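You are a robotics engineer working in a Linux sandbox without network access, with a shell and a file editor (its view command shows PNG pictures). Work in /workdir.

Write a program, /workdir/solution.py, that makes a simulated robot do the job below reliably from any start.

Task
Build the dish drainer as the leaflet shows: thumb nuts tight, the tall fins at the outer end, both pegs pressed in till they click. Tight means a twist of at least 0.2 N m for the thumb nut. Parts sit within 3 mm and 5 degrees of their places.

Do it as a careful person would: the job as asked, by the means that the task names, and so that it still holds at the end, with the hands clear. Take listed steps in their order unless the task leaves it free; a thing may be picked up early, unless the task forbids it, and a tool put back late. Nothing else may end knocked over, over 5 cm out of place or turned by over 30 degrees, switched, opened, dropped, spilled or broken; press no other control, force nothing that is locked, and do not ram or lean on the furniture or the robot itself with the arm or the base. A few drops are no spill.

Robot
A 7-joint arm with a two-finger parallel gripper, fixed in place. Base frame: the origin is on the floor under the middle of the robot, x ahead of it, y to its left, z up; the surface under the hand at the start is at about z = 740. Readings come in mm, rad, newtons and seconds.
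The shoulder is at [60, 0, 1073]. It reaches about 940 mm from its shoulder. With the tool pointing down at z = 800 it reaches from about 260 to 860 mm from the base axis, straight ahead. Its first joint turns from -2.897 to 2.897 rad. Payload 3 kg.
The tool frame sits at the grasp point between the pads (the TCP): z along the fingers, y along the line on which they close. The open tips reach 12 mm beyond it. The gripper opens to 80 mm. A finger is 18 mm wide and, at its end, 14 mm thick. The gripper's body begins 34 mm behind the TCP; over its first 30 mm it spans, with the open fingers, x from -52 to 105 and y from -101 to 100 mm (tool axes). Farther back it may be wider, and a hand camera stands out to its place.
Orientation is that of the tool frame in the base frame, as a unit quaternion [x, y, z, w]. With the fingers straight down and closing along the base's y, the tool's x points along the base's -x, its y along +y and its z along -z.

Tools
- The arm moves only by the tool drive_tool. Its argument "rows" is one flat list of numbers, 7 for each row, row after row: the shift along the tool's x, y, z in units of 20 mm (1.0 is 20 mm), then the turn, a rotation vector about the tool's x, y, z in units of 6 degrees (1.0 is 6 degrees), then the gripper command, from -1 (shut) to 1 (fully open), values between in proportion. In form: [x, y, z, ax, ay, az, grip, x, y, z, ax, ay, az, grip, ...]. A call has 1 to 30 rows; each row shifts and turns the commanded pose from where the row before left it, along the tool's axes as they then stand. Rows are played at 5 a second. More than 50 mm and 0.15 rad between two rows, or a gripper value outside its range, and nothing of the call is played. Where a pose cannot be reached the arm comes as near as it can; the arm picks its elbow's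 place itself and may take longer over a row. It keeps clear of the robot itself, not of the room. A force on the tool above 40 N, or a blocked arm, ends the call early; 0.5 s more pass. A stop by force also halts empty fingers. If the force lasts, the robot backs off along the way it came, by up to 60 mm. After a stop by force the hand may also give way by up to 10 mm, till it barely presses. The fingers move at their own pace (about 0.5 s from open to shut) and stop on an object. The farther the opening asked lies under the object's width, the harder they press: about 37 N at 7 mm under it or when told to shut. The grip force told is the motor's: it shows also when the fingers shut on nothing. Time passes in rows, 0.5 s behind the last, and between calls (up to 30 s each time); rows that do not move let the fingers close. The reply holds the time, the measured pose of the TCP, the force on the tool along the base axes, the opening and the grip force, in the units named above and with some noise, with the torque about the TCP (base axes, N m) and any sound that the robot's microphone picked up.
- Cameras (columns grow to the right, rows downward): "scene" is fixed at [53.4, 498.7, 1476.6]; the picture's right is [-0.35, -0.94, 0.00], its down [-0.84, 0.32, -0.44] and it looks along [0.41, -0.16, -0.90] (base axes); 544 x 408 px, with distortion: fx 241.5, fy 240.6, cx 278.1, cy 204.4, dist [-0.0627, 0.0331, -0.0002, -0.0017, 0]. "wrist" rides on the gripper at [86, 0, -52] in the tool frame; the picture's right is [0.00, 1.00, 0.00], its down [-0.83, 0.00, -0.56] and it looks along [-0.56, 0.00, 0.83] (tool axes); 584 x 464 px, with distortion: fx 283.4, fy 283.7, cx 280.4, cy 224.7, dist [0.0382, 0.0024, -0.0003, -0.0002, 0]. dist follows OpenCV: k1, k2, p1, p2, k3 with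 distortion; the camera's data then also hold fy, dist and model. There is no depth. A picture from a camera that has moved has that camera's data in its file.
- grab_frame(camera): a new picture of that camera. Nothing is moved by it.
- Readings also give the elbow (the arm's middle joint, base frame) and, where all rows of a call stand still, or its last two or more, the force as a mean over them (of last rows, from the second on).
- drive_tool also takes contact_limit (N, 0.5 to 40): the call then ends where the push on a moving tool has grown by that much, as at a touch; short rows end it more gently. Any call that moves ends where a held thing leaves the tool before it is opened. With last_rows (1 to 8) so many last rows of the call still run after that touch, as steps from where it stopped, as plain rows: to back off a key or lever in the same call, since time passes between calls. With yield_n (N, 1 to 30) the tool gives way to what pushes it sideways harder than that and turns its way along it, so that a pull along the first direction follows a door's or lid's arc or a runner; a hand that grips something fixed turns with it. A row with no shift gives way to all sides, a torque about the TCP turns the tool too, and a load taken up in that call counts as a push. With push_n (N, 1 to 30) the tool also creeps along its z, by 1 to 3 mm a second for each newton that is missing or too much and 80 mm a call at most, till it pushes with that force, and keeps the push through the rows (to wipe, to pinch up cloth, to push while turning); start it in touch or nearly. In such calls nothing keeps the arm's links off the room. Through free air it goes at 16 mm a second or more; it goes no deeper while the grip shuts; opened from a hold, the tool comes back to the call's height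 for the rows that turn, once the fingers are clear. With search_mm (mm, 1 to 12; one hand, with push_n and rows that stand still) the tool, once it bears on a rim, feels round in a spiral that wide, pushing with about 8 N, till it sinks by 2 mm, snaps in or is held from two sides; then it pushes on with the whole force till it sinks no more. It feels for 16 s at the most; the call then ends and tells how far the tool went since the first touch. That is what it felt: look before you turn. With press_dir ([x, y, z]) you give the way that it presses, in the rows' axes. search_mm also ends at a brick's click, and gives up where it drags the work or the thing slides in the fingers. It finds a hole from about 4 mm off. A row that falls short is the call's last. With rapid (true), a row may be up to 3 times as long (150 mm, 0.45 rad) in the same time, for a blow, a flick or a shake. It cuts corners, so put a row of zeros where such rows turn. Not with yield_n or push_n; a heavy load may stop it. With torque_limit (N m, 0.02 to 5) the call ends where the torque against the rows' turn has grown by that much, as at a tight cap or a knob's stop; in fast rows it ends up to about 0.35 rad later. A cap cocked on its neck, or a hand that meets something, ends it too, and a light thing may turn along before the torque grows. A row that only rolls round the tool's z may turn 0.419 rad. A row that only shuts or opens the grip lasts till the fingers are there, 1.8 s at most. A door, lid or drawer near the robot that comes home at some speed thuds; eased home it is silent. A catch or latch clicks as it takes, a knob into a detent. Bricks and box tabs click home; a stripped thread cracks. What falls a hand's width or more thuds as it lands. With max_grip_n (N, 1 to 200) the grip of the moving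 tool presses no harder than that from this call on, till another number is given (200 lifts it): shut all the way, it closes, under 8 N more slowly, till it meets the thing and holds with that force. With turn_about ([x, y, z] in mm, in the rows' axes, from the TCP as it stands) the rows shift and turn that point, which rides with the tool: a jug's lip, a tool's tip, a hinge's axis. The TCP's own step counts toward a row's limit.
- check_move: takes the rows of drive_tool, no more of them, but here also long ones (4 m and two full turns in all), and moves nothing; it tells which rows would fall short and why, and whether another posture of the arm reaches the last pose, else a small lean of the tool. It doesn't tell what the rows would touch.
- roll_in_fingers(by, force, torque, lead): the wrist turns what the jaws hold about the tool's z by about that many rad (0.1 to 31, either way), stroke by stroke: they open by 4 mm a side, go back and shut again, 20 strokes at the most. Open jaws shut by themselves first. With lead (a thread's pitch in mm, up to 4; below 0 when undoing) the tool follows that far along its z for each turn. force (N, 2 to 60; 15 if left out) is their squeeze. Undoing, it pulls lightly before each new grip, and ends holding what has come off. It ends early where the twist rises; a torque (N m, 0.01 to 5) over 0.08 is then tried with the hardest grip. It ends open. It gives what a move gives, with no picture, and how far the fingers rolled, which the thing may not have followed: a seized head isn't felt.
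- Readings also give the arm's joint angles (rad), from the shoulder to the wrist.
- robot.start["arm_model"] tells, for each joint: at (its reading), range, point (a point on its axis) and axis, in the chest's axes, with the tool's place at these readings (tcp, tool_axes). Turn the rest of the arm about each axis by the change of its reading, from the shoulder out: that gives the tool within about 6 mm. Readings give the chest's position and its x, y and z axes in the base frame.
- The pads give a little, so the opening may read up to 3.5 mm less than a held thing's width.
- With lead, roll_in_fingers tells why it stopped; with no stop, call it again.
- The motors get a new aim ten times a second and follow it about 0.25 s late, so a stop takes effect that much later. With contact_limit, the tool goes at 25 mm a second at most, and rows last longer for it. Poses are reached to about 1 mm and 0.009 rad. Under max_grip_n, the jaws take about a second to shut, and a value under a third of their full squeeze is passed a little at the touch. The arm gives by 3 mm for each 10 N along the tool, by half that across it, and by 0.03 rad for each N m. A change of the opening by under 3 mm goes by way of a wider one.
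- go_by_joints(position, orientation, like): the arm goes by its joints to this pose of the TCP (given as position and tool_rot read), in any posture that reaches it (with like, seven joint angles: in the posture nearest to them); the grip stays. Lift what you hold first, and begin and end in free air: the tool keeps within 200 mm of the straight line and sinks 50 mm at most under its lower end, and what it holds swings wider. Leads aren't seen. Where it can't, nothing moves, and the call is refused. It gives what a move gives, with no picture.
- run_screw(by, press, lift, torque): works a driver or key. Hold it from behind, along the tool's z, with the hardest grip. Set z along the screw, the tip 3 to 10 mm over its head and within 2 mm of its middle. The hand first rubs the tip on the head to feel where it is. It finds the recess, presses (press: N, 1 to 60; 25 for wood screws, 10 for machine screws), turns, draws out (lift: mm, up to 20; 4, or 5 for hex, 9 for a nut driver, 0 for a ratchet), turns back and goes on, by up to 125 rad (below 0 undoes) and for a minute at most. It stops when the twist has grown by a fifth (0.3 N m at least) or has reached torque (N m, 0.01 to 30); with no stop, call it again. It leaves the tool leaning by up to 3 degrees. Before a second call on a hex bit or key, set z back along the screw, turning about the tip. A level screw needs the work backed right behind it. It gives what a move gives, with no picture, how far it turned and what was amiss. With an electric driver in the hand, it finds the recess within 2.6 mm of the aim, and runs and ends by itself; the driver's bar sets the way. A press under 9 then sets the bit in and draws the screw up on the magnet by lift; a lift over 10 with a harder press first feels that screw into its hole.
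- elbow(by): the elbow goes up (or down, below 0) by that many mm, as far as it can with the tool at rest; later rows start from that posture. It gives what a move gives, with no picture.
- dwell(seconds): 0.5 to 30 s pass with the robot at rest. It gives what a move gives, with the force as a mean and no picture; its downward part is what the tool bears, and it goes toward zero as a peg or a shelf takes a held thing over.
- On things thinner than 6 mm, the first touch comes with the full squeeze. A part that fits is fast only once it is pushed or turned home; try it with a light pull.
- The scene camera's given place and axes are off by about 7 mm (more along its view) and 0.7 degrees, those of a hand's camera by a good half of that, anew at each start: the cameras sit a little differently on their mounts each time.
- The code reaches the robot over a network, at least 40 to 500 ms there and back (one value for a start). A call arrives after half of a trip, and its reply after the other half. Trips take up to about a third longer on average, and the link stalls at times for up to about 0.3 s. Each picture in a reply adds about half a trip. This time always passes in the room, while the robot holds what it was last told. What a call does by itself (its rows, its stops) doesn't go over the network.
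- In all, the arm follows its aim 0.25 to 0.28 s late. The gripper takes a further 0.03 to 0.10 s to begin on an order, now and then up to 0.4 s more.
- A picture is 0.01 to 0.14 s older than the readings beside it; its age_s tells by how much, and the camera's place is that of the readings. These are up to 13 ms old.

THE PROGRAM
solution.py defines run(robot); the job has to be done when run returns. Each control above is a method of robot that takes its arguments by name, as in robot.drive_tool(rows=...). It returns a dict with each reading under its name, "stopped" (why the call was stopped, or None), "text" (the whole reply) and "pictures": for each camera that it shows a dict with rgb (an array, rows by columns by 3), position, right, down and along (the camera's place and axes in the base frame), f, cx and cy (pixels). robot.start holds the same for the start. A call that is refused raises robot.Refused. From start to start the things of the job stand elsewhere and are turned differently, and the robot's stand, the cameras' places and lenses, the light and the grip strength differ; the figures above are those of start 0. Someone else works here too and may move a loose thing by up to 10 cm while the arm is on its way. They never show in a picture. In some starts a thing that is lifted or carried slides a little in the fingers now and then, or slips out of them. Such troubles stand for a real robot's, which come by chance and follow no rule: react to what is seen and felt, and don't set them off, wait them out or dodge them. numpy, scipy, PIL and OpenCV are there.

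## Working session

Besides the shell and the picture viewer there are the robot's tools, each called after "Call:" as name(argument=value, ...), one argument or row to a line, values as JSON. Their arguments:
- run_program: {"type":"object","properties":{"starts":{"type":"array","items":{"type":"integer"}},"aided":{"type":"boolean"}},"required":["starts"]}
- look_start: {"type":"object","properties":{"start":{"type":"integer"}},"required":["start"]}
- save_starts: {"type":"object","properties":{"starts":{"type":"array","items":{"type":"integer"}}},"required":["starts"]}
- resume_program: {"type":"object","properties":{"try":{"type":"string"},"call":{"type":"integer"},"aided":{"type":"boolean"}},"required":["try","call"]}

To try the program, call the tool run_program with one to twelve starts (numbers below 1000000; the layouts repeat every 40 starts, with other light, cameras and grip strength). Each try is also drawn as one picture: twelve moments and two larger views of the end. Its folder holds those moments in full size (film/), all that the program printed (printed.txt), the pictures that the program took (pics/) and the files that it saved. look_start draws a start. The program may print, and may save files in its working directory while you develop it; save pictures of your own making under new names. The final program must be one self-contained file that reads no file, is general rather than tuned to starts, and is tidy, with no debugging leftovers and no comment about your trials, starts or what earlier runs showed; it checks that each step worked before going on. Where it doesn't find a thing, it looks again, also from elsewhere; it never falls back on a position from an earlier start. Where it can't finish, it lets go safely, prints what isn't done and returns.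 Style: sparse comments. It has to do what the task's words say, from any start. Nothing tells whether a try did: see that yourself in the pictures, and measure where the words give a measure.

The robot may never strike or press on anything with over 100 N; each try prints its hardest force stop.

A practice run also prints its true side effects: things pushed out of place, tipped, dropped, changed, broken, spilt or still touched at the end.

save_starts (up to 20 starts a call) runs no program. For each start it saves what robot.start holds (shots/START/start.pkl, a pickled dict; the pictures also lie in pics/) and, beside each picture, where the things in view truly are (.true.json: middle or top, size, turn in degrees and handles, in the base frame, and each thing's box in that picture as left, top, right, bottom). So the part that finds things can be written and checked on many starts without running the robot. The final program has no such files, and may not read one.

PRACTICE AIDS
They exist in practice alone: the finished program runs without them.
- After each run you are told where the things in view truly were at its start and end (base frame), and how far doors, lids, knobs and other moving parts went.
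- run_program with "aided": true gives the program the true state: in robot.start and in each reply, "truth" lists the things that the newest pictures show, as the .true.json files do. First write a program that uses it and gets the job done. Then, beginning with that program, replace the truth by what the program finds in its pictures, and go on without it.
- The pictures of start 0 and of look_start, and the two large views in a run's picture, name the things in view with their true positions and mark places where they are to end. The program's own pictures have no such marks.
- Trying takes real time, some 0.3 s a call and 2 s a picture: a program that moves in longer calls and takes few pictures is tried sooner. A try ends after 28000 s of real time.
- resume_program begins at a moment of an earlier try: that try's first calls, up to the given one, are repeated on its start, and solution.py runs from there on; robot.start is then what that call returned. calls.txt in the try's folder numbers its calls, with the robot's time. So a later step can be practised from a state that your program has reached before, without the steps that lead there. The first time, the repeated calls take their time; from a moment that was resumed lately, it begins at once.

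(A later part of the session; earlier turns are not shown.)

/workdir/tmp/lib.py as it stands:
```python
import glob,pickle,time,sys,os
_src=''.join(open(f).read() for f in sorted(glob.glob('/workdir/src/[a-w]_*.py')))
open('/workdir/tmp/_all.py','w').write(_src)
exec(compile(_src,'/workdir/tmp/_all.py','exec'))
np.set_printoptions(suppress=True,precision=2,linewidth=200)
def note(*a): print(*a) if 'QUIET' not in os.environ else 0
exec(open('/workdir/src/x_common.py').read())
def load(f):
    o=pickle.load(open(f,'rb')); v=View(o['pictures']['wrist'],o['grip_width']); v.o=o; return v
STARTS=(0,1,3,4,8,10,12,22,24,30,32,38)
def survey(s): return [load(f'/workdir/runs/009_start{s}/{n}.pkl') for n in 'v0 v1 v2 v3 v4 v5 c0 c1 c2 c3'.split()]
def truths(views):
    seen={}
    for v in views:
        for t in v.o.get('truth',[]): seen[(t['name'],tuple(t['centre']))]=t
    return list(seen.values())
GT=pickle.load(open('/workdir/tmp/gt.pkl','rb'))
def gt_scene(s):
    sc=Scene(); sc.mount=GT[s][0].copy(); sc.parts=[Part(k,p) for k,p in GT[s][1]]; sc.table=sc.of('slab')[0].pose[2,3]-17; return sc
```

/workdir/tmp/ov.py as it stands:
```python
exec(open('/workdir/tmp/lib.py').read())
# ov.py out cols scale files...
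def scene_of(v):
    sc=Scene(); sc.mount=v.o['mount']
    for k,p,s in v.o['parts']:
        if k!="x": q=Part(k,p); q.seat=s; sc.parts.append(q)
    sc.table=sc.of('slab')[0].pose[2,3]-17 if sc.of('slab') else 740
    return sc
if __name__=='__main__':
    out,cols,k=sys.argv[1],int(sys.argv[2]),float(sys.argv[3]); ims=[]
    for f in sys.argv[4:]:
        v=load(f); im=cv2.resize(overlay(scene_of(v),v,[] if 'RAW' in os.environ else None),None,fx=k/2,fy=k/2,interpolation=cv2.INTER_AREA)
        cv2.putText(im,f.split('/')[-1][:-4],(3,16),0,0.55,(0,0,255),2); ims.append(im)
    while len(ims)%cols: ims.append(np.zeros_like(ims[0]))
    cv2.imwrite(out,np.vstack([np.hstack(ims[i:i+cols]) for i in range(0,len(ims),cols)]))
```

Call:
run_program(
  starts=[102,103,104,105,106,107,108,109,110,111,112,113],
  aided=true,
)

```text
start 102: the program ran to its end; ended at 663 s after 280 calls; force stops 0; side effects: none; picture: runs/027_start102/film.png
truly, at the start (base frame, mm): drainer slab middle [461.0, 490.0, 765.0], turned -47.0 degrees; notched rail middle [258.0, 433.0, 751.0], turned -7.0 degrees; notched rail middle [462.0, 237.0, 751.0], turned -39.0 degrees; tall plate fin middle [161.0, 782.0, 795.0], turned -32.0 degrees; tall plate fin middle [247.0, 727.0, 795.0], turned -32.0 degrees; tall plate fin middle [276.0, 709.0, 795.0], turned -32.0 degrees; short plate fin middle [190.0, 763.0, 779.0], turned -32.0 degrees; short plate fin middle [218.0, 745.0, 779.0], turned -32.0 degrees; short plate fin middle [305.0, 690.0, 779.0], turned -32.0 degrees; cutlery holder middle [702.0, 347.0, 781.0], turned -46.0 degrees; cutlery divider middle [657.0, 247.0, 809.0], turned -40.0 degrees; thumb nut middle [198.0, 585.0, 748.0], turned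 -133.0 degrees; thumb nut middle [158.0, 618.0, 748.0], turned 54.0 degrees; thumb nut middle [647.0, 131.0, 748.0], turned -46.0 degrees; thumb nut middle [609.0, 197.0, 748.0], turned 91.0 degrees; drying peg middle [699.0, 211.0, 808.0], turned 140.0 degrees
truly, at the end (base frame, mm): drainer slab middle [461.0, 490.0, 765.0], turned -47.0 degrees; notched rail middle [258.0, 433.0, 751.0], turned -7.0 degrees; notched rail middle [462.0, 237.0, 751.0], turned -39.0 degrees; tall plate fin middle [161.0, 782.0, 795.0], turned -32.0 degrees; tall plate fin middle [247.0, 727.0, 795.0], turned -32.0 degrees; tall plate fin middle [276.0, 709.0, 795.0], turned -32.0 degrees; short plate fin middle [190.0, 763.0, 779.0], turned -32.0 degrees; short plate fin middle [218.0, 745.0, 779.0], turned -32.0 degrees; short plate fin middle [305.0, 690.0, 779.0], turned -32.0 degrees; cutlery holder middle [702.0, 347.0, 781.0], turned -46.0 degrees; cutlery divider middle [657.0, 247.0, 809.0], turned -40.0 degrees; thumb nut middle [198.0, 585.0, 748.0], turned -133.0 degrees; thumb nut middle [158.0, 618.0, 748.0], turned 54.0 degrees; thumb nut middle [647.0, 131.0, 748.0], turned -46.0 degrees; thumb nut middle [609.0, 197.0, 748.0], turned 91.0 degrees; drying peg middle [699.0, 211.0, 808.0], turned 140.0 degrees
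Trying again: something has been moved.
Trying again: something has been moved.
Trying again: something has been moved.
Trying again: something has been moved.
Trying again: something has been moved.
Trying again: something has been moved.
Trying again: something has been moved.
Trying again: something has been moved.
Trying again: something has been moved.
Trying again: something has been moved.
Trying again: something has been moved.
Trying again: something has been moved.
Trying again: something has been moved.
Trying again: something has been moved.
Trying again: something has been moved.
Trying again: something has been moved.
Stopped: the rail could not be put in its place.
Not done: rail, rail, nut, nut, nut, nut, tall fin, tall fin, tall fin, short fin, short fin, short fin, holder, divider, peg, peg

start 103: the program ran to its end; ended at 1453 s after 750 calls; force stops 0; side effects: none; picture: runs/027_start103/film.png
truly, at the start (base frame, mm): drainer slab middle [523.0, 421.0, 765.0], turned -46.0 degrees; notched rail middle [256.0, 374.0, 751.0], turned -46.0 degrees; notched rail middle [474.0, 227.0, 751.0], turned -17.0 degrees; tall plate fin middle [239.0, 751.0, 795.0], turned -29.0 degrees; tall plate fin middle [328.0, 702.0, 795.0], turned -29.0 degrees; tall plate fin middle [358.0, 686.0, 795.0], turned -29.0 degrees; short plate fin middle [268.0, 735.0, 779.0], turned -29.0 degrees; short plate fin middle [298.0, 719.0, 779.0], turned -29.0 degrees; short plate fin middle [388.0, 670.0, 779.0], turned -29.0 degrees; cutlery holder middle [753.0, 255.0, 781.0], turned -153.0 degrees; cutlery divider middle [661.0, 169.0, 809.0], turned -48.0 degrees; thumb nut middle [157.0, 589.0, 748.0], turned 0.0 degrees; thumb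 nut middle [266.0, 548.0, 748.0], turned -73.0 degrees; thumb nut middle [574.0, 117.0, 748.0], turned -35.0 degrees; thumb nut middle [704.0, -35.0, 748.0], turned -146.0 degrees; drying peg middle [698.0, 128.0, 808.0], turned 132.0 degrees
truly, at the end (base frame, mm): drainer slab middle [522.0, 420.0, 765.0], turned -46.0 degrees; notched rail middle [439.0, 441.0, 768.0], turned -46.0 degrees; notched rail middle [503.0, 504.0, 768.0], turned 134.0 degrees; tall plate fin middle [462.0, 481.0, 806.0], turned -46.0 degrees; tall plate fin middle [443.0, 500.0, 806.0], turned -46.0 degrees; tall plate fin middle [424.0, 520.0, 806.0], turned -46.0 degrees; short plate fin middle [518.0, 424.0, 790.0], turned -46.0 degrees; short plate fin middle [499.0, 443.0, 790.0], turned -46.0 degrees; short plate fin middle [480.0, 462.0, 790.0], turned -46.0 degrees; cutlery holder middle [637.0, 358.0, 798.0], turned -45.0 degrees; cutlery divider middle [637.0, 358.0, 812.0], turned -45.0 degrees; thumb nut middle [576.0, 428.0, 787.0], turned -71.0 degrees; thumb nut middle [512.0, 365.0, 787.0], turned -34.0 degrees; drying peg middle [604.0, 276.0, 807.0], turned 149.0 degrees; drying peg middle [551.0, 330.0, 807.0], turned 164.0 degrees; dish drainer leaflet middle [758.0, 522.0, 873.0], turned -51.0 degrees
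Trying again: something has been moved.
The drainer is built.

start 104: the program ran to its end; ended at 782 s after 337 calls; force stops 4, the hardest at 58 N; side effects: dr nut3 is still touched; picture: runs/027_start104/film.png
truly, at the start (base frame, mm): drainer slab middle [449.0, 421.0, 765.0], turned -45.0 degrees; notched rail middle [269.0, 368.0, 751.0], turned -49.0 degrees; notched rail middle [620.0, 273.0, 751.0], turned -133.0 degrees; tall plate fin middle [152.0, 769.0, 795.0], turned -46.0 degrees; tall plate fin middle [223.0, 696.0, 795.0], turned -46.0 degrees; tall plate fin middle [246.0, 672.0, 795.0], turned -46.0 degrees; short plate fin middle [175.0, 745.0, 779.0], turned -46.0 degrees; short plate fin middle [199.0, 721.0, 779.0], turned -46.0 degrees; short plate fin middle [270.0, 647.0, 779.0], turned -46.0 degrees; cutlery holder middle [822.0, 186.0, 781.0], turned -23.0 degrees; cutlery divider middle [645.0, 200.0, 809.0], turned -44.0 degrees; thumb nut middle [185.0, 508.0, 748.0], turned -37.0 degrees; thumb nut middle [58.0, 512.0, 748.0], turned 159.0 degrees; thumb nut middle [493.0, 163.0, 748.0], turned -150.0 degrees; thumb nut middle [759.0, -6.0, 748.0], turned -131.0 degrees; drying peg middle [685.0, 162.0, 808.0], turned 136.0 degrees
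truly, at the end (base frame, mm): drainer slab middle [472.0, 516.0, 993.0], turned -13.0 degrees; notched rail middle [411.0, 500.0, 1050.0], turned -13.0 degrees; notched rail middle [490.0, 536.0, 1072.0], turned -13.0 degrees; tall plate fin middle [149.0, 771.0, 795.0], turned -47.0 degrees; tall plate fin middle [214.0, 698.0, 796.0], turned -47.0 degrees; tall plate fin middle [114.0, 581.0, 745.0], turned 127.0 degrees; short plate fin middle [171.0, 746.0, 779.0], turned -47.0 degrees; short plate fin middle [194.0, 720.0, 779.0], turned -47.0 degrees; short plate fin middle [195.0, 582.0, 777.0], turned -47.0 degrees; cutlery holder middle [822.0, 186.0, 781.0], turned -23.0 degrees; thumb nut middle [185.0, 508.0, 748.0], turned -37.0 degrees; thumb nut middle [58.0, 512.0, 748.0], turned 159.0 degrees; thumb nut middle [387.0, 490.0, 1153.0], turned -154.0 degrees; thumb nut middle [468.0, 521.0, 1177.0], turned -123.0 degrees; drying peg middle [685.0, 162.0, 808.0], turned 136.0 degrees; drying peg middle [726.0, 123.0, 808.0], turned 136.0 degrees
Trying again: something has been moved.
Trying again: the nut is not on its stud.
Trying again: the slab has moved.
Stopped: the slab was lost.
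Not done: nut, nut, nut, tall fin, tall fin, tall fin, short fin, short fin, short fin, holder, divider, peg, peg

start 105: the program ran to its end; ended at 1337 s after 767 calls; force stops 0; side effects: none; picture: runs/027_start105/film.png
truly, at the start (base frame, mm): drainer slab middle [438.0, 377.0, 765.0], turned -49.0 degrees; notched rail middle [173.0, 356.0, 751.0], turned -35.0 degrees; notched rail middle [364.0, 190.0, 751.0], turned 155.0 degrees; tall plate fin middle [160.0, 772.0, 795.0], turned -51.0 degrees; tall plate fin middle [224.0, 692.0, 795.0], turned -51.0 degrees; tall plate fin middle [245.0, 666.0, 795.0], turned -51.0 degrees; short plate fin middle [181.0, 746.0, 779.0], turned -51.0 degrees; short plate fin middle [203.0, 719.0, 779.0], turned -51.0 degrees; short plate fin middle [266.0, 639.0, 779.0], turned -51.0 degrees; cutlery holder middle [765.0, 223.0, 781.0], turned 146.0 degrees; cutlery divider middle [560.0, 128.0, 809.0], turned -41.0 degrees; thumb nut middle [71.0, 524.0, 748.0], turned 60.0 degrees; thumb nut middle [42.0, 464.0, 748.0], turned 129.0 degrees; thumb nut middle [469.0, 50.0, 748.0], turned -32.0 degrees; thumb nut middle [543.0, 43.0, 748.0], turned -14.0 degrees; drying peg middle [602.0, 91.0, 808.0], turned 139.0 degrees
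truly, at the end (base frame, mm): drainer slab middle [435.0, 377.0, 765.0], turned -50.0 degrees; notched rail middle [354.0, 404.0, 768.0], turned -50.0 degrees; notched rail middle [422.0, 461.0, 768.0], turned -50.0 degrees; tall plate fin middle [380.0, 443.0, 806.0], turned -50.0 degrees; tall plate fin middle [362.0, 463.0, 806.0], turned -50.0 degrees; tall plate fin middle [345.0, 484.0, 806.0], turned -50.0 degrees; short plate fin middle [432.0, 381.0, 790.0], turned -50.0 degrees; short plate fin middle [415.0, 402.0, 790.0], turned -49.0 degrees; short plate fin middle [397.0, 422.0, 790.0], turned -50.0 degrees; cutlery holder middle [544.0, 307.0, 798.0], turned -49.0 degrees; cutlery divider middle [544.0, 306.0, 812.0], turned -49.0 degrees; thumb nut middle [356.0, 541.0, 787.0], turned 12.0 degrees; thumb nut middle [422.0, 324.0, 787.0], turned 39.0 degrees; thumb nut middle [287.0, 482.0, 787.0], turned -2.0 degrees; thumb nut middle [490.0, 382.0, 787.0], turned -58.0 degrees; drying peg middle [458.0, 285.0, 807.0], turned 160.0 degrees
Trying again: the short fin could not be picked up.
The drainer is built.

start 106: the program ran to its end; ended at 1294 s after 792 calls; force stops 0; side effects: none; picture: runs/027_start106/film.png
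truly, at the start (base frame, mm): drainer slab middle [414.0, 458.0, 765.0], turned -49.0 degrees; notched rail middle [218.0, 418.0, 751.0], turned 144.0 degrees; notched rail middle [394.0, 210.0, 751.0], turned -51.0 degrees; tall plate fin middle [148.0, 786.0, 795.0], turned -38.0 degrees; tall plate fin middle [229.0, 723.0, 795.0], turned -38.0 degrees; tall plate fin middle [256.0, 703.0, 795.0], turned -38.0 degrees; short plate fin middle [175.0, 765.0, 779.0], turned -38.0 degrees; short plate fin middle [202.0, 744.0, 779.0], turned -38.0 degrees; short plate fin middle [283.0, 682.0, 779.0], turned -38.0 degrees; cutlery holder middle [800.0, 243.0, 781.0], turned -163.0 degrees; cutlery divider middle [554.0, 209.0, 809.0], turned -45.0 degrees; thumb nut middle [186.0, 592.0, 748.0], turned 97.0 degrees; thumb nut middle [-13.0, 664.0, 748.0], turned -168.0 degrees; thumb nut middle [501.0, 80.0, 748.0], turned -9.0 degrees; thumb nut middle [544.0, 108.0, 748.0], turned -70.0 degrees; drying peg middle [594.0, 170.0, 808.0], turned 135.0 degrees
truly, at the end (base frame, mm): drainer slab middle [413.0, 457.0, 765.0], turned -49.0 degrees; notched rail middle [333.0, 482.0, 768.0], turned 131.0 degrees; notched rail middle [400.0, 542.0, 768.0], turned -49.0 degrees; tall plate fin middle [358.0, 522.0, 806.0], turned -48.0 degrees; tall plate fin middle [340.0, 542.0, 806.0], turned -48.0 degrees; tall plate fin middle [323.0, 563.0, 806.0], turned -48.0 degrees; short plate fin middle [393.0, 482.0, 790.0], turned -48.0 degrees; short plate fin middle [376.0, 502.0, 790.0], turned -48.0 degrees; short plate fin middle [410.0, 461.0, 790.0], turned -48.0 degrees; cutlery holder middle [523.0, 388.0, 798.0], turned -49.0 degrees; cutlery divider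 middle [523.0, 387.0, 812.0], turned -49.0 degrees; thumb nut middle [400.0, 404.0, 787.0], turned 114.0 degrees; thumb nut middle [264.0, 561.0, 787.0], turned 19.0 degrees; thumb nut middle [468.0, 462.0, 787.0], turned -71.0 degrees; drying peg middle [486.0, 308.0, 807.0], turned 146.0 degrees; drying peg middle [437.0, 366.0, 807.0], turned 176.0 degrees
The drainer is built.

start 107: the program ran to its end; ended at 1329 s after 828 calls; force stops 0; side effects: none; picture: runs/027_start107/film.png
truly, at the start (base frame, mm): drainer slab middle [516.0, 426.0, 765.0], turned 137.0 degrees; notched rail middle [297.0, 385.0, 751.0], turned 155.0 degrees; notched rail middle [541.0, 217.0, 751.0], turned -46.0 degrees; tall plate fin middle [216.0, 739.0, 795.0], turned -55.0 degrees; tall plate fin middle [276.0, 655.0, 795.0], turned -55.0 degrees; tall plate fin middle [295.0, 628.0, 795.0], turned -55.0 degrees; short plate fin middle [236.0, 711.0, 779.0], turned -55.0 degrees; short plate fin middle [256.0, 683.0, 779.0], turned -55.0 degrees; short plate fin middle [315.0, 600.0, 779.0], turned -55.0 degrees; cutlery holder middle [756.0, -34.0, 781.0], turned -133.0 degrees; cutlery divider middle [659.0, 187.0, 809.0], turned -45.0 degrees; thumb nut middle [205.0, 510.0, 748.0], turned -61.0 degrees; thumb nut middle [126.0, 587.0, 748.0], turned -94.0 degrees; thumb nut middle [531.0, 164.0, 748.0], turned -47.0 degrees; thumb nut middle [665.0, 83.0, 748.0], turned 177.0 degrees; drying peg middle [699.0, 148.0, 808.0], turned 135.0 degrees
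truly, at the end (base frame, mm): drainer slab middle [515.0, 426.0, 765.0], turned 137.0 degrees; notched rail middle [598.0, 410.0, 768.0], turned 137.0 degrees; notched rail middle [537.0, 345.0, 768.0], turned -43.0 degrees; tall plate fin middle [577.0, 369.0, 806.0], turned -43.0 degrees; tall plate fin middle [597.0, 351.0, 806.0], turned -43.0 degrees; tall plate fin middle [617.0, 332.0, 806.0], turned -43.0 degrees; short plate fin middle [519.0, 424.0, 790.0], turned -43.0 degrees; short plate fin middle [538.0, 405.0, 790.0], turned -43.0 degrees; short plate fin middle [558.0, 387.0, 790.0], turned -43.0 degrees; cutlery holder middle [398.0, 482.0, 798.0], turned -43.0 degrees; cutlery divider middle [397.0, 483.0, 812.0], turned -43.0 degrees; thumb nut middle [675.0, 340.0, 787.0], turned -130.0 degrees; thumb nut middle [522.0, 481.0, 787.0], turned -115.0 degrees; thumb nut middle [614.0, 274.0, 787.0], turned -41.0 degrees; thumb nut middle [461.0, 415.0, 787.0], turned 170.0 degrees; drying peg middle [427.0, 566.0, 808.0], turned -178.0 degrees
The drainer is built.

start 108: the program ran to its end; ended at 1134 s after 730 calls; force stops 0; side effects: none; picture: runs/027_start108/film.png
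truly, at the start (base frame, mm): drainer slab middle [539.0, 387.0, 765.0], turned -48.0 degrees; notched rail middle [316.0, 320.0, 751.0], turned -2.0 degrees; notched rail middle [485.0, 153.0, 751.0], turned -20.0 degrees; tall plate fin middle [197.0, 651.0, 795.0], turned -25.0 degrees; tall plate fin middle [289.0, 608.0, 795.0], turned -25.0 degrees; tall plate fin middle [320.0, 593.0, 795.0], turned -25.0 degrees; short plate fin middle [228.0, 636.0, 779.0], turned -25.0 degrees; short plate fin middle [259.0, 622.0, 779.0], turned -25.0 degrees; short plate fin middle [351.0, 579.0, 779.0], turned -25.0 degrees; cutlery holder middle [839.0, 211.0, 781.0], turned -52.0 degrees; cutlery divider middle [660.0, 81.0, 809.0], turned -23.0 degrees; thumb nut middle [152.0, 409.0, 748.0], turned -56.0 degrees; thumb nut middle [160.0, 506.0, 748.0], turned 158.0 degrees; thumb nut middle [576.0, -14.0, 748.0], turned -169.0 degrees; thumb nut middle [706.0, -114.0, 748.0], turned 6.0 degrees; drying peg middle [712.0, 59.0, 808.0], turned 157.0 degrees
truly, at the end (base frame, mm): drainer slab middle [539.0, 387.0, 765.0], turned -48.0 degrees; notched rail middle [524.0, 471.0, 768.0], turned 132.0 degrees; notched rail middle [458.0, 411.0, 768.0], turned 132.0 degrees; tall plate fin middle [482.0, 450.0, 806.0], turned -47.0 degrees; tall plate fin middle [464.0, 471.0, 806.0], turned -47.0 degrees; tall plate fin middle [446.0, 491.0, 806.0], turned -47.0 degrees; short plate fin middle [518.0, 411.0, 790.0], turned -47.0 degrees; short plate fin middle [500.0, 431.0, 790.0], turned -47.0 degrees; short plate fin middle [536.0, 391.0, 790.0], turned -47.0 degrees; cutlery holder middle [651.0, 320.0, 798.0], turned -48.0 degrees; cutlery divider middle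 [652.0, 320.0, 812.0], turned -48.0 degrees; thumb nut middle [527.0, 333.0, 787.0], turned -117.0 degrees; thumb nut middle [594.0, 393.0, 787.0], turned 115.0 degrees; thumb nut middle [388.0, 487.0, 787.0], turned -120.0 degrees; thumb nut middle [454.0, 548.0, 787.0], turned 42.0 degrees; drying peg middle [615.0, 240.0, 808.0], turned 177.0 degrees
The drainer is built.

start 109: the program ran to its end; ended at 1945 s after 996 calls; force stops 0; side effects: none; picture: runs/027_start109/film.png
truly, at the start (base frame, mm): drainer slab middle [504.0, 346.0, 765.0], turned -51.0 degrees; notched rail middle [226.0, 318.0, 751.0], turned -41.0 degrees; notched rail middle [485.0, 96.0, 751.0], turned -51.0 degrees; tall plate fin middle [255.0, 707.0, 795.0], turned -61.0 degrees; tall plate fin middle [305.0, 618.0, 795.0], turned -61.0 degrees; tall plate fin middle [321.0, 588.0, 795.0], turned -61.0 degrees; short plate fin middle [271.0, 677.0, 779.0], turned -61.0 degrees; short plate fin middle [288.0, 647.0, 779.0], turned -61.0 degrees; short plate fin middle [338.0, 558.0, 779.0], turned -61.0 degrees; cutlery holder middle [778.0, 160.0, 781.0], turned -33.0 degrees; cutlery divider middle [626.0, 100.0, 809.0], turned -53.0 degrees; thumb nut middle [568.0, -35.0, 748.0], turned 54.0 degrees; thumb nut middle [727.0, -99.0, 748.0], turned -102.0 degrees; drying peg middle [660.0, 56.0, 808.0], turned 127.0 degrees; drying peg middle [694.0, 11.0, 808.0], turned 127.0 degrees; fin holder middle [296.0, 633.0, 752.0], turned -61.0 degrees
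truly, at the end (base frame, mm): drainer slab middle [498.0, 344.0, 765.0], turned -50.0 degrees; notched rail middle [418.0, 372.0, 768.0], turned -50.0 degrees; notched rail middle [486.0, 429.0, 768.0], turned 130.0 degrees; tall plate fin middle [443.0, 411.0, 806.0], turned -50.0 degrees; tall plate fin middle [425.0, 432.0, 807.0], turned -50.0 degrees; tall plate fin middle [409.0, 452.0, 806.0], turned -50.0 degrees; short plate fin middle [271.0, 677.0, 779.0], turned -61.0 degrees; short plate fin middle [288.0, 647.0, 779.0], turned -61.0 degrees; short plate fin middle [460.0, 390.0, 790.0], turned -50.0 degrees; cutlery holder middle [778.0, 160.0, 781.0], turned -33.0 degrees; cutlery divider middle [626.0, 100.0, 809.0], turned -53.0 degrees; thumb nut middle [553.0, 349.0, 787.0], turned -167.0 degrees; thumb nut middle [484.0, 291.0, 787.0], turned -43.0 degrees; drying peg middle [660.0, 56.0, 808.0], turned 127.0 degrees; drying peg middle [694.0, 11.0, 808.0], turned 127.0 degrees; dish drainer leaflet middle [730.0, 455.0, 873.0], turned -44.0 degrees
Trying again: the short fin could not be picked up.
Trying again: the slab has moved.
Stopped: the short fin could not be put in its place.
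Not done: short fin, short fin, short fin, holder, divider, peg, peg

start 110: the program ran to its end; ended at 1241 s after 785 calls; force stops 0; side effects: none; picture: runs/027_start110/film.png
truly, at the start (base frame, mm): drainer slab middle [535.0, 458.0, 765.0], turned -46.0 degrees; notched rail middle [314.0, 362.0, 751.0], turned -44.0 degrees; notched rail middle [465.0, 329.0, 751.0], turned -35.0 degrees; tall plate fin middle [268.0, 772.0, 795.0], turned -39.0 degrees; tall plate fin middle [347.0, 708.0, 795.0], turned -39.0 degrees; tall plate fin middle [374.0, 686.0, 795.0], turned -39.0 degrees; short plate fin middle [295.0, 751.0, 779.0], turned -39.0 degrees; short plate fin middle [321.0, 729.0, 779.0], turned -39.0 degrees; short plate fin middle [400.0, 665.0, 779.0], turned -39.0 degrees; cutlery holder middle [870.0, 298.0, 781.0], turned -39.0 degrees; cutlery divider middle [758.0, 224.0, 809.0], turned -28.0 degrees; thumb nut middle [276.0, 487.0, 748.0], turned 30.0 degrees; thumb nut middle [185.0, 604.0, 748.0], turned 143.0 degrees; thumb nut middle [561.0, 128.0, 748.0], turned -62.0 degrees; thumb nut middle [698.0, 38.0, 748.0], turned -145.0 degrees; drying peg middle [807.0, 198.0, 808.0], turned 152.0 degrees
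truly, at the end (base frame, mm): drainer slab middle [534.0, 457.0, 765.0], turned -46.0 degrees; notched rail middle [451.0, 478.0, 768.0], turned -46.0 degrees; notched rail middle [517.0, 540.0, 768.0], turned 134.0 degrees; tall plate fin middle [475.0, 518.0, 806.0], turned -46.0 degrees; tall plate fin middle [456.0, 537.0, 806.0], turned -46.0 degrees; tall plate fin middle [438.0, 557.0, 806.0], turned -46.0 degrees; short plate fin middle [512.0, 480.0, 790.0], turned -46.0 degrees; short plate fin middle [493.0, 499.0, 790.0], turned -46.0 degrees; short plate fin middle [530.0, 460.0, 790.0], turned -46.0 degrees; cutlery holder middle [446.0, 267.0, 781.0], turned -34.0 degrees; cutlery divider middle [758.0, 224.0, 809.0], turned -28.0 degrees; thumb nut middle [380.0, 553.0, 787.0], turned -17.0 degrees; thumb nut middle [524.0, 402.0, 787.0], turned 98.0 degrees; thumb nut middle [589.0, 465.0, 787.0], turned -143.0 degrees; drying peg middle [807.0, 198.0, 808.0], turned 152.0 degrees; drying peg middle [857.0, 172.0, 808.0], turned 152.0 degrees
Trying again: the nut slipped out of the fingers.
Stopped: the slab was lost.
Not done: holder, divider, peg, peg

start 111: the program ran to its end; ended at 1347 s after 793 calls; force stops 0; side effects: none; picture: runs/027_start111/film.png
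truly, at the start (base frame, mm): drainer slab middle [609.0, 146.0, 765.0], turned -93.0 degrees; notched rail middle [372.0, 297.0, 751.0], turned 92.0 degrees; notched rail middle [380.0, 55.0, 751.0], turned 61.0 degrees; tall plate fin middle [566.0, 595.0, 795.0], turned -84.0 degrees; tall plate fin middle [576.0, 494.0, 795.0], turned -84.0 degrees; tall plate fin middle [580.0, 460.0, 795.0], turned -84.0 degrees; short plate fin middle [569.0, 561.0, 779.0], turned -84.0 degrees; short plate fin middle [573.0, 527.0, 779.0], turned -84.0 degrees; short plate fin middle [583.0, 426.0, 779.0], turned -84.0 degrees; cutlery holder middle [706.0, -272.0, 781.0], turned -47.0 degrees; cutlery divider middle [560.0, -179.0, 809.0], turned -124.0 degrees; thumb nut middle [470.0, 326.0, 748.0], turned 0.0 degrees; thumb nut middle [458.0, 496.0, 748.0], turned 126.0 degrees; thumb nut middle [396.0, -96.0, 748.0], turned -73.0 degrees; thumb nut middle [336.0, -111.0, 748.0], turned 44.0 degrees; drying peg middle [529.0, -226.0, 808.0], turned 56.0 degrees
truly, at the end (base frame, mm): drainer slab middle [607.0, 145.0, 765.0], turned -93.0 degrees; notched rail middle [567.0, 219.0, 768.0], turned 87.0 degrees; notched rail middle [655.0, 214.0, 768.0], turned 87.0 degrees; tall plate fin middle [612.0, 230.0, 806.0], turned -93.0 degrees; tall plate fin middle [613.0, 257.0, 806.0], turned -93.0 degrees; tall plate fin middle [615.0, 284.0, 806.0], turned -93.0 degrees; short plate fin middle [607.0, 150.0, 790.0], turned -93.0 degrees; short plate fin middle [609.0, 177.0, 790.0], turned -93.0 degrees; short plate fin middle [610.0, 204.0, 790.0], turned -93.0 degrees; cutlery holder middle [638.0, 18.0, 798.0], turned 87.0 degrees; cutlery divider middle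 [639.0, 18.0, 812.0], turned -93.0 degrees; thumb nut middle [650.0, 110.0, 787.0], turned 125.0 degrees; thumb nut middle [560.0, 115.0, 787.0], turned 47.0 degrees; drying peg middle [561.0, 62.0, 807.0], turned 87.0 degrees; drying peg middle [557.0, -13.0, 807.0], turned 87.0 degrees; dish drainer leaflet middle [842.0, 81.0, 873.0], turned -87.0 degrees
The drainer is built.

start 112: the program ran to its end; ended at 1256 s after 724 calls; force stops 1, the hardest at 40 N; side effects: none; picture: runs/027_start112/film.png
truly, at the start (base frame, mm): drainer slab middle [571.0, -23.0, 765.0], turned -88.0 degrees; notched rail middle [346.0, 37.0, 751.0], turned -91.0 degrees; notched rail middle [398.0, -83.0, 751.0], turned -91.0 degrees; tall plate fin middle [647.0, 421.0, 795.0], turned -107.0 degrees; tall plate fin middle [617.0, 323.0, 795.0], turned -107.0 degrees; tall plate fin middle [607.0, 291.0, 795.0], turned -107.0 degrees; short plate fin middle [637.0, 388.0, 779.0], turned -107.0 degrees; short plate fin middle [627.0, 356.0, 779.0], turned -107.0 degrees; short plate fin middle [597.0, 258.0, 779.0], turned -107.0 degrees; cutlery holder middle [642.0, -339.0, 781.0], turned -133.0 degrees; cutlery divider middle [531.0, -268.0, 809.0], turned -89.0 degrees; thumb nut middle [417.0, 191.0, 748.0], turned 164.0 degrees; thumb nut middle [382.0, 360.0, 748.0], turned -139.0 degrees; thumb nut middle [449.0, -132.0, 748.0], turned -29.0 degrees; thumb nut middle [358.0, -281.0, 748.0], turned 106.0 degrees; drying peg middle [532.0, -324.0, 808.0], turned 91.0 degrees
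truly, at the end (base frame, mm): drainer slab middle [568.0, -23.0, 765.0], turned -89.0 degrees; notched rail middle [610.0, 49.0, 768.0], turned 91.0 degrees; notched rail middle [521.0, 48.0, 768.0], turned -89.0 degrees; tall plate fin middle [565.0, 62.0, 806.0], turned -90.0 degrees; tall plate fin middle [565.0, 89.0, 806.0], turned -90.0 degrees; tall plate fin middle [564.0, 116.0, 806.0], turned -89.0 degrees; short plate fin middle [567.0, -19.0, 790.0], turned -90.0 degrees; short plate fin middle [566.0, 8.0, 790.0], turned -89.0 degrees; short plate fin middle [566.0, 35.0, 790.0], turned -90.0 degrees; cutlery holder middle [609.0, -148.0, 798.0], turned -89.0 degrees; cutlery divider middle [608.0, -148.0, 812.0], turned -89.0 degrees; thumb nut middle [613.0, -54.0, 787.0], turned 127.0 degrees; thumb nut middle [523.0, -56.0, 787.0], turned 138.0 degrees; thumb nut middle [518.0, 152.0, 787.0], turned -22.0 degrees; drying peg middle [528.0, -110.0, 808.0], turned 106.0 degrees; drying peg middle [530.0, -184.0, 807.0], turned 105.0 degrees
The drainer is built.

start 113: the program ran to its end; ended at 1223 s after 792 calls; force stops 0; side effects: none; picture: runs/027_start113/film.png
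truly, at the start (base frame, mm): drainer slab middle [509.0, 477.0, 765.0], turned -51.0 degrees; notched rail middle [307.0, 404.0, 751.0], turned 146.0 degrees; notched rail middle [407.0, 208.0, 751.0], turned -43.0 degrees; tall plate fin middle [185.0, 769.0, 795.0], turned -44.0 degrees; tall plate fin middle [259.0, 699.0, 795.0], turned -44.0 degrees; tall plate fin middle [283.0, 675.0, 795.0], turned -44.0 degrees; short plate fin middle [209.0, 746.0, 779.0], turned -44.0 degrees; short plate fin middle [234.0, 722.0, 779.0], turned -44.0 degrees; short plate fin middle [308.0, 652.0, 779.0], turned -44.0 degrees; cutlery holder middle [825.0, 328.0, 781.0], turned 149.0 degrees; cutlery divider middle [652.0, 251.0, 809.0], turned -38.0 degrees; thumb nut middle [178.0, 539.0, 748.0], turned -118.0 degrees; thumb nut middle [142.0, 656.0, 748.0], turned 102.0 degrees; thumb nut middle [670.0, 142.0, 748.0], turned 42.0 degrees; thumb nut middle [566.0, 179.0, 748.0], turned 137.0 degrees; drying peg middle [696.0, 216.0, 808.0], turned 142.0 degrees
truly, at the end (base frame, mm): drainer slab middle [508.0, 474.0, 765.0], turned -51.0 degrees; notched rail middle [428.0, 503.0, 768.0], turned 129.0 degrees; notched rail middle [498.0, 559.0, 768.0], turned -51.0 degrees; tall plate fin middle [454.0, 541.0, 806.0], turned -51.0 degrees; tall plate fin middle [437.0, 562.0, 806.0], turned -51.0 degrees; tall plate fin middle [421.0, 583.0, 806.0], turned -51.0 degrees; short plate fin middle [488.0, 500.0, 790.0], turned -51.0 degrees; short plate fin middle [471.0, 521.0, 790.0], turned -51.0 degrees; short plate fin middle [505.0, 479.0, 790.0], turned -51.0 degrees; cutlery holder middle [615.0, 401.0, 798.0], turned 129.0 degrees; cutlery divider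 middle [615.0, 400.0, 812.0], turned -51.0 degrees; thumb nut middle [433.0, 640.0, 787.0], turned -155.0 degrees; thumb nut middle [563.0, 478.0, 787.0], turned 106.0 degrees; thumb nut middle [493.0, 421.0, 787.0], turned 42.0 degrees; thumb nut middle [363.0, 583.0, 787.0], turned 161.0 degrees; drying peg middle [529.0, 382.0, 808.0], turned 158.0 degrees
Trying again: the short fin slipped out of the fingers.
The drainer is built.
```

```bash
cd /workdir; head -48 runs/027_start102/log.txt | cut -c1-140; echo; echo == 104; grep -n -B14 -A32 "not on its stud" runs/027_start104/log.txt | cut -c1-220
```

```text
   4   [p0003]
   7   [p0005]
   9   [p0007]
  11   [p0009]
  14   [p0011]
  16   [p0013]
  28   [p0016]
  31   [p0018]
  34   [p0020]
  34 mount [-2.6  4.6 -9.4  0.4 -0.1  0. ] table 740.49 9
  34   rack [233.4 737.8 752.5] ['s', 't', 't', 's', 's', 't']
  34   found stand [699.4 212.3 758.5] 0.72
  34   slot divider [656.9 248.  809.5] [ 0.  0. 10.] 0.79
  34   slot peg [700.4 212.5 808.6] [ 0.  0. 10.] 0.88
  34   slot peg [743.1 176.2 808.6] [ 0.  0. 10.] 0.91
  34   slot divider [747.1 180.  809.5] [-0. -0. 10.] 0.00
  34   slot peg [700.4 212.4 808.6] [-0. -0. 10.] 0.83
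  34   slot peg [649.6 241.7 808.6] [-0. -0. 10.] 0.32
  34   found holder [703.8 349.8 781.6] 0.76
  34   found rail [462.4 238.9 751.4] 0.86
  34   found rail [258.5 435.3 751.2] 0.92
  34   found nut [646.9 132.3 748.4] 0.86
  34   found nut [609.3 198.2 748.4] 0.91
  34   found nut [198.5 585.8 748.4] 0.92
  34   found nut [158.5 619.2 748.4] 0.92
  34 pick rail [462.4 238.9 751.4] w 20 at [ 0.  0. 15.] tool [-70.  -0.  -0.] cost 0
  70   [p0022]
  70   seen 0.99 [ 0.3 -0.5  0.   0.  -0.  -0. ]
  74   [p0024]
  74   GONE nut [646.9 132.3 748.4]
  76   SETBACK something has been moved
  79   [p0027]
  82   [p0029]
  84   [p0031]
  84   fallen nut [648. 133. 748.] up [-0.  0. 10.] 0.92 1.06
  96   [p0033]
 101   [p0035]
 104   [p0037]
 104   fallen nut [647. 132. 748.] up [-0.  0. 10.] 0.93 1.01
 104 pick rail [462.3 238.4 751.4] w 20 at [ 0.  0. 15.] tool [-70.  -0.  -0.] cost 0
 110   [p0039]
 110   seen 0.97 [-0.3  0.1  0.  -0.  -0.  -0. ]
 114   [p0041]
 114   GONE nut [646.9 132.2 748.4]
 116   SETBACK something has been moved
 119   [p0044]
 121   [p0046]
 124   [p0048]

== 104
108- 390   [p0184]
109- 390   seen 0.81 [ 0.2 -0.1 -0.   0.   0.   0. ]
110- 394   width 24.7 [0.  1.  0.2] [-1.2  1.   0.1  0.2  0.3 -0.5] None
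111- 397   to slab [355. 577. 785.] up [0. 0. 1.] tool [27. -0.  0.]
112- 407   [p0191]
113- 407   in hand 0.90 [-0.1  0.  -0.1  0.   0.1  0. ]
114- 407   in hand 0.93 [-0.1  0.  -0.1 -0.   1.2  0. ]
115- 407   slab [-0.2  0.2 -0.1] 1.00 58
116- 414   down [0.5 0.6 4. ] [ 0.7 -0.7  0.9] in row 9: the force on the tool 
117- 415   down [0.5 0.5 3.8] [-0.6 -0.3  0.2] in row 4: the force on the tool 
118- 432   search
119- 432   down [-8.  -6.2 -0.3] [0.4 0.4 0.6] in row 5: it sank and bears agai
120- 444   sweep -50.0 130.0 [-0.2  0.2 18.5] stopped in row 2: the force on the tool changed by as much as was asked; the commanded pose now lies on the row's line, as far along as the tool got
121- 449   stroke 0.1 112 0.0 [-0.9 -1.2  0.6] -0.01 in row 7: the held thing left the tool; th
122: 461   SETBACK the nut is not on its stud
123- 467   [p0215]
124- 471   [p0217]
125- 474   [p0219]
126- 474   fallen nut [268. 527. 788.] up [-0.  0. 10.] 0.93 0.87
127- 486   [p0221]
128- 489   [p0223]
129- 492   [p0225]
130- 492   fallen nut [268. 528. 788.] up [-0. -0. 10.] 0.89 0.85
131- 492 pick nut [267.6 527.7 787.5] w 24.5 at [ 0.  0. 15.] tool [73.  0. -0.] cost 0
132- 498   [p0227]
133- 498   seen 0.90 [-0.4  0.2  0.  -0.  -0.  -0. ]
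134- 502   [p0229]
135- 502   seen 0.83 [ 0.2  0.2 -0.  -0.   0.  -0. ]
136- 507   width 24.4 [-0.2  1.6  0.4] [ 0.  -0.1 -1.   0.1  0.1  0. ] None
137- 510   lifted True 24.5 [ 2.3 -2.4 -8.9]
138- 510   to slab [355. 577. 785.] up [0. 0. 1.] tool [27. -0.  0.]
139- 513   [p0235]
140- 513   in hand 0.10 [-0. -0. -0.  0. -0.  0.]
141- 513   in hand 0.87 [-5.6 -0.   0.9 -0.  -4.  -0. ]
142- 513   slab [ 0.1  0.1 -0. ] 0.09 58
143- 518   HEARD thud
144- 518   LOST [ 367.5  544.4 1099.4] stopped in row 17: the held thing left the tool; the commanded pose is now the measured one thud
145- 521   [p0239]
146- 524   [p0241]
147- 528   [p0243]
148- 528   WARN slab relocated [436.8 590.1 766. ] 0.78
149- 528   SETBACK the slab has moved
150- 535   [p0245]
151- 538   [p0247]
152- 542   [p0249]
153- 542   GONE short fin [269.6 647.4 779.6]
154- 542   GONE tall fin [245.9 671.6 795.9]
```

```bash
cd /workdir; python3 tmp/ov.py tmp/o1.png 3 1.0 runs/027_start102/p0024.pkl runs/027_start104/p0191.pkl runs/027_start104/p0215.pkl runs/027_start104/p0223.pkl runs/027_start104/p0229.pkl runs/027_start104/p0235.pkl; sed -n 40,108p runs/027_start104/log.txt | cut -c1-170 | grep -v "stroke 0.1 1[0-9][0-9]"; sed -n 154,240p runs/027_start104/log.txt | cut -c1-200 | grep -v "\[p0"
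```

```text
 104   slab [-0.1  0.1 -0. ] 0.98 98
 104   sits rail [ 0.3 -0.1 -0.5 -0.  -0.1  0.1] 0.93
 104 pick rail [618.7 272.5 751.6] w 20 at [84.  0. 15.] tool [19.  0. -0.] cost 4
 109   [p0041]
 109   seen 0.98 [ 0.5 -0.4  0.  -0.  -0.  -0.1]
 114   [p0043]
 114   GONE rail [619.3 272.6 751.6]
 116   SETBACK something has been moved
 120   [p0046]
 124   [p0048]
 127   [p0050]
 127   fallen rail [649. 297. 752.] up [-0. -0. 10.] 0.82 0.83
 142   [p0052]
 146   [p0054]
 149   [p0056]
 149   fallen rail [649. 297. 752.] up [ 0.  0. 10.] 0.85 0.87
 149 pick rail [648.9 296.7 751.6] w 20 at [27.  0. 15.] tool [20.  0.  0.] cost 1
 157   [p0058]
 157   seen 0.95 [ 0.2 -0.1  0.  -0.  -0.  -0. ]
 162   [p0060]
 162   seen 0.92 [-0.2 -0.3  0.1 -0.  -0.   0. ]
 167   width 19.6 [ 0.3 -0.3 -0.2] [-0.   0.4 -0.1 -0.1 -0.   0.1] None
 170   lifted True 19.6 [ 0.5  0.3 -1.2]
 170   to slab [429. 504. 758.] up [0. 0. 1.] tool [79.  0. -0.]
 175   [p0066]
 175   in hand 0.72 [ 0.2  0.  -0.2  0.   0.2 -0. ]
 175   in hand 0.72 [ 0.3  0.  -0.3  0.   0.2 -0.1]
 175   slab [ 0.  -0.2 -0.1] 1.00 72
 181   down [ 0.9 -0.1 22.1] [-0.9 -0.2 -0.9] in row 9: the force on the tool 
 185   down [-0.2 -0.   0.1] [-0.5  0.2 -0.1] in row 13: the force on the tool
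 190   [p0075]
 190   slab [-0.  0. -0.] 1.00 79
 190   sits rail [-0.8  0.1 -0.5 -0.  -0.1 -0.1] 0.94
 190 pick nut [492.1 162.7 748.5] w 24.5 at [ 0.  0. 15.] tool [24. -0. -0.] cost 0
 195   [p0077]
 195   seen 0.92 [ 0.4 -0.3 -0.  -0.  -0.   0. ]
 200   [p0079]
 200   seen 0.84 [-0.1  0.  -0.   0.   0.  -0. ]
 204   width 25.4 [-0.4  0.9  1.2] [ 0.5  0.3 -0.5 -0.2 -0.1 -0.2] None
 207   to slab [292. 514. 785.] up [0. 0. 1.] tool [24.  0. -0.]
 212   [p0085]
 212   in hand 0.82 [-0.1  0.  -0.1  0.   0.2 -0. ]
 212   in hand 0.80 [ 0.4  0.  -0.4  0.   1.1 -0. ]
 212   slab [-0.   0.   0.1] 0.92 52
 219   down [-0.3 -0.1  0.2] [-0.4 -0.1  0.8] in row 11: the force on the tool
 233   sweep -50.0 130.0 [ 0.1  0.6 -1. ] None
 345   stroke 0.1 6 25.1 [-0.5  0.2 -0.1] -0.02 in row 2: the torque grew by the amount as
 354   stroke 0.36 24 24.6 [ 0.1  0.8 -0.3] -0.14 in row 9: the torque grew by the amount as
 362   stroke 0.36 29 24.5 [-0.1  0.7 -0.2] -0.13 in row 11: the torque grew by the amount a
 368   stroke 0.24 0 24.6 [ 0.9 -2.4  2.1] -0.19 in row 2: the torque grew by the amount as
 377   [p0180]
 377   slab [-0.2 -0.2  0.1] 0.98 56
 377   sits nut [ 0.1 -0.2 -0.1  0.  -0.  -0. ] 0.89
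 377 pick nut [756.9  -6.7 748.5] w 24.5 at [ 0.  0. 15.] tool [16.  0. -0.] cost 0
 384   [p0182]
 384   seen 0.87 [ 1.3 -0.2  0.  -0.   0.   0. ]
 390   [p0184]
 542   GONE tall fin [245.9 671.6 795.9]
 542   GONE tall fin [222.7 696.  796. ]
 542   GONE short fin [198.9 720.5 779.6]
 542   GONE short fin [170.9 745.5 779.6]
 542   GONE tall fin [151.2 769.3 796.1]
 542   GONE rack [210.7 708.4 752.6]
 542   rack [205.9 707.9 752.6] ['t', 't', 's', 't']
 585   fallen nut [415. 771. 794.] up [-0. -0. 10.] 0.87 0.68
 600   fallen nut [415. 771. 794.] up [-0. -0. 10.] 0.88 0.74
 615   fallen short fin [195. 582. 777.] up [ 0.  1. 10.] 0.83 0.73
 630   fallen short fin [194. 582. 778.] up [-0.1  1.  10. ] 0.86 0.84
 630   GONE tall fin [189.4 714.1 796.1]
 630   GONE tall fin [211.4 701.6 796.1]
 630   GONE short fin [169.8 745.3 779.6]
 630   GONE tall fin [148.9 769.7 796.1]
 630   GONE rack [205.9 707.9 752.6]
 630   rack [205.2 708.  752.7] ['s', 's', 't']
 649   fallen tall fin [113. 581. 749.] up [-10.    0.4  -0.6] 0.63 0.51
 664   fallen tall fin [113. 580. 746.] up [-10.  -0.   0.] 0.84 0.87
 680   fallen tall fin [-25. 781. 786.] up [3.2 0.1 9.5] 0.50 0.39
 696   fallen tall fin [-92. 773. 791.] up [7.8 2.1 5.9] 0.32 0.25
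 710   fallen tall fin [214. 698. 797.] up [-1.1 -0.1  9.9] 0.90 0.65
 726   fallen tall fin [214. 699. 797.] up [-1.  -0.   9.9] 0.87 0.72
 726 pick nut [415.2 771.4 794.3] w 24.5 at [ 0.  0. 18.] tool [ 15.   6. -23.] cost 3
 732   seen 0.78 [ 0.4 -0.  -0.   0.   0.   0. ]
 735   seen 0.77 [ 0.3  0.3 -0.   0.   0.   0. ]
 740   width 24.7 [ 0.4 -0.1 -0.3] [ 1.1 -0.1 -0.1 -0.1 -0.1  0.2] None
 744   lifted True 24.7 [-0.4 -2.6 -8.7]
 744   to slab [414. 770. 786.] up [0. 0. 1.] tool [ 16.   7. -23.]
 746   in hand 0.34 [ 0.1  0.   0.1 -0.  -0.   0. ]
 746   in hand 0.91 [ 0.7  0.   0.2 -0.  -5.1  0. ]
 746   slab [-0.  0. -0.] 0.00 43
 752   LOST [ 377.8  588.2 1115.1] None thud
 757   WARN STOP drive_tool {} stopped in row 17: the force on the tool passed its limit at 44 N (the readings are from after the stop); the commanded pose is now the measured one [0.8, 1.1, -7.5]
 757   travel stopped in row 17: the force on the tool passed its limit at 44 N (the readings are from after the stop); the commanded pose is now the measured one [ 3.4 -0.1 16.2]
 760   WARN STOP drive_tool {} stopped in row 11: the force on the tool passed its limit at 43 N (the readings are from after the stop); the commanded pose is now the measured one [1.2, -1.6, 0.6]
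 760   travel stopped in row 11: the force on the tool passed its limit at 43 N (the readings are from after the stop); the commanded pose is now the measured one [-1.1  2.8 43. ]
 762   WARN STOP drive_tool {} stopped in row 7: the force on the tool passed its limit at 58 N (the readings are from after the stop); the commanded pose is now the measured one [1.9, -1.3, 0.1]
 762   travel stopped in row 7: the force on the tool passed its limit at 58 N (the readings are from after the stop); the commanded pose is now the measured one [ 4.  -1.  46.6]
 765   WARN STOP drive_tool {} stopped in row 10: the force on the tool passed its limit at 58 N (the readings are from after the stop); the commanded pose is now the measured one [-2.4, -0.6, -1.5]
 765   travel stopped in row 10: the force on the tool passed its limit at 58 N (the readings are from after the stop); the commanded pose is now the measured one [-6.7  5.1 48.2]
 781   WARN slab relocated [423.7 581.1 766. ] 0.09
 781 END
```

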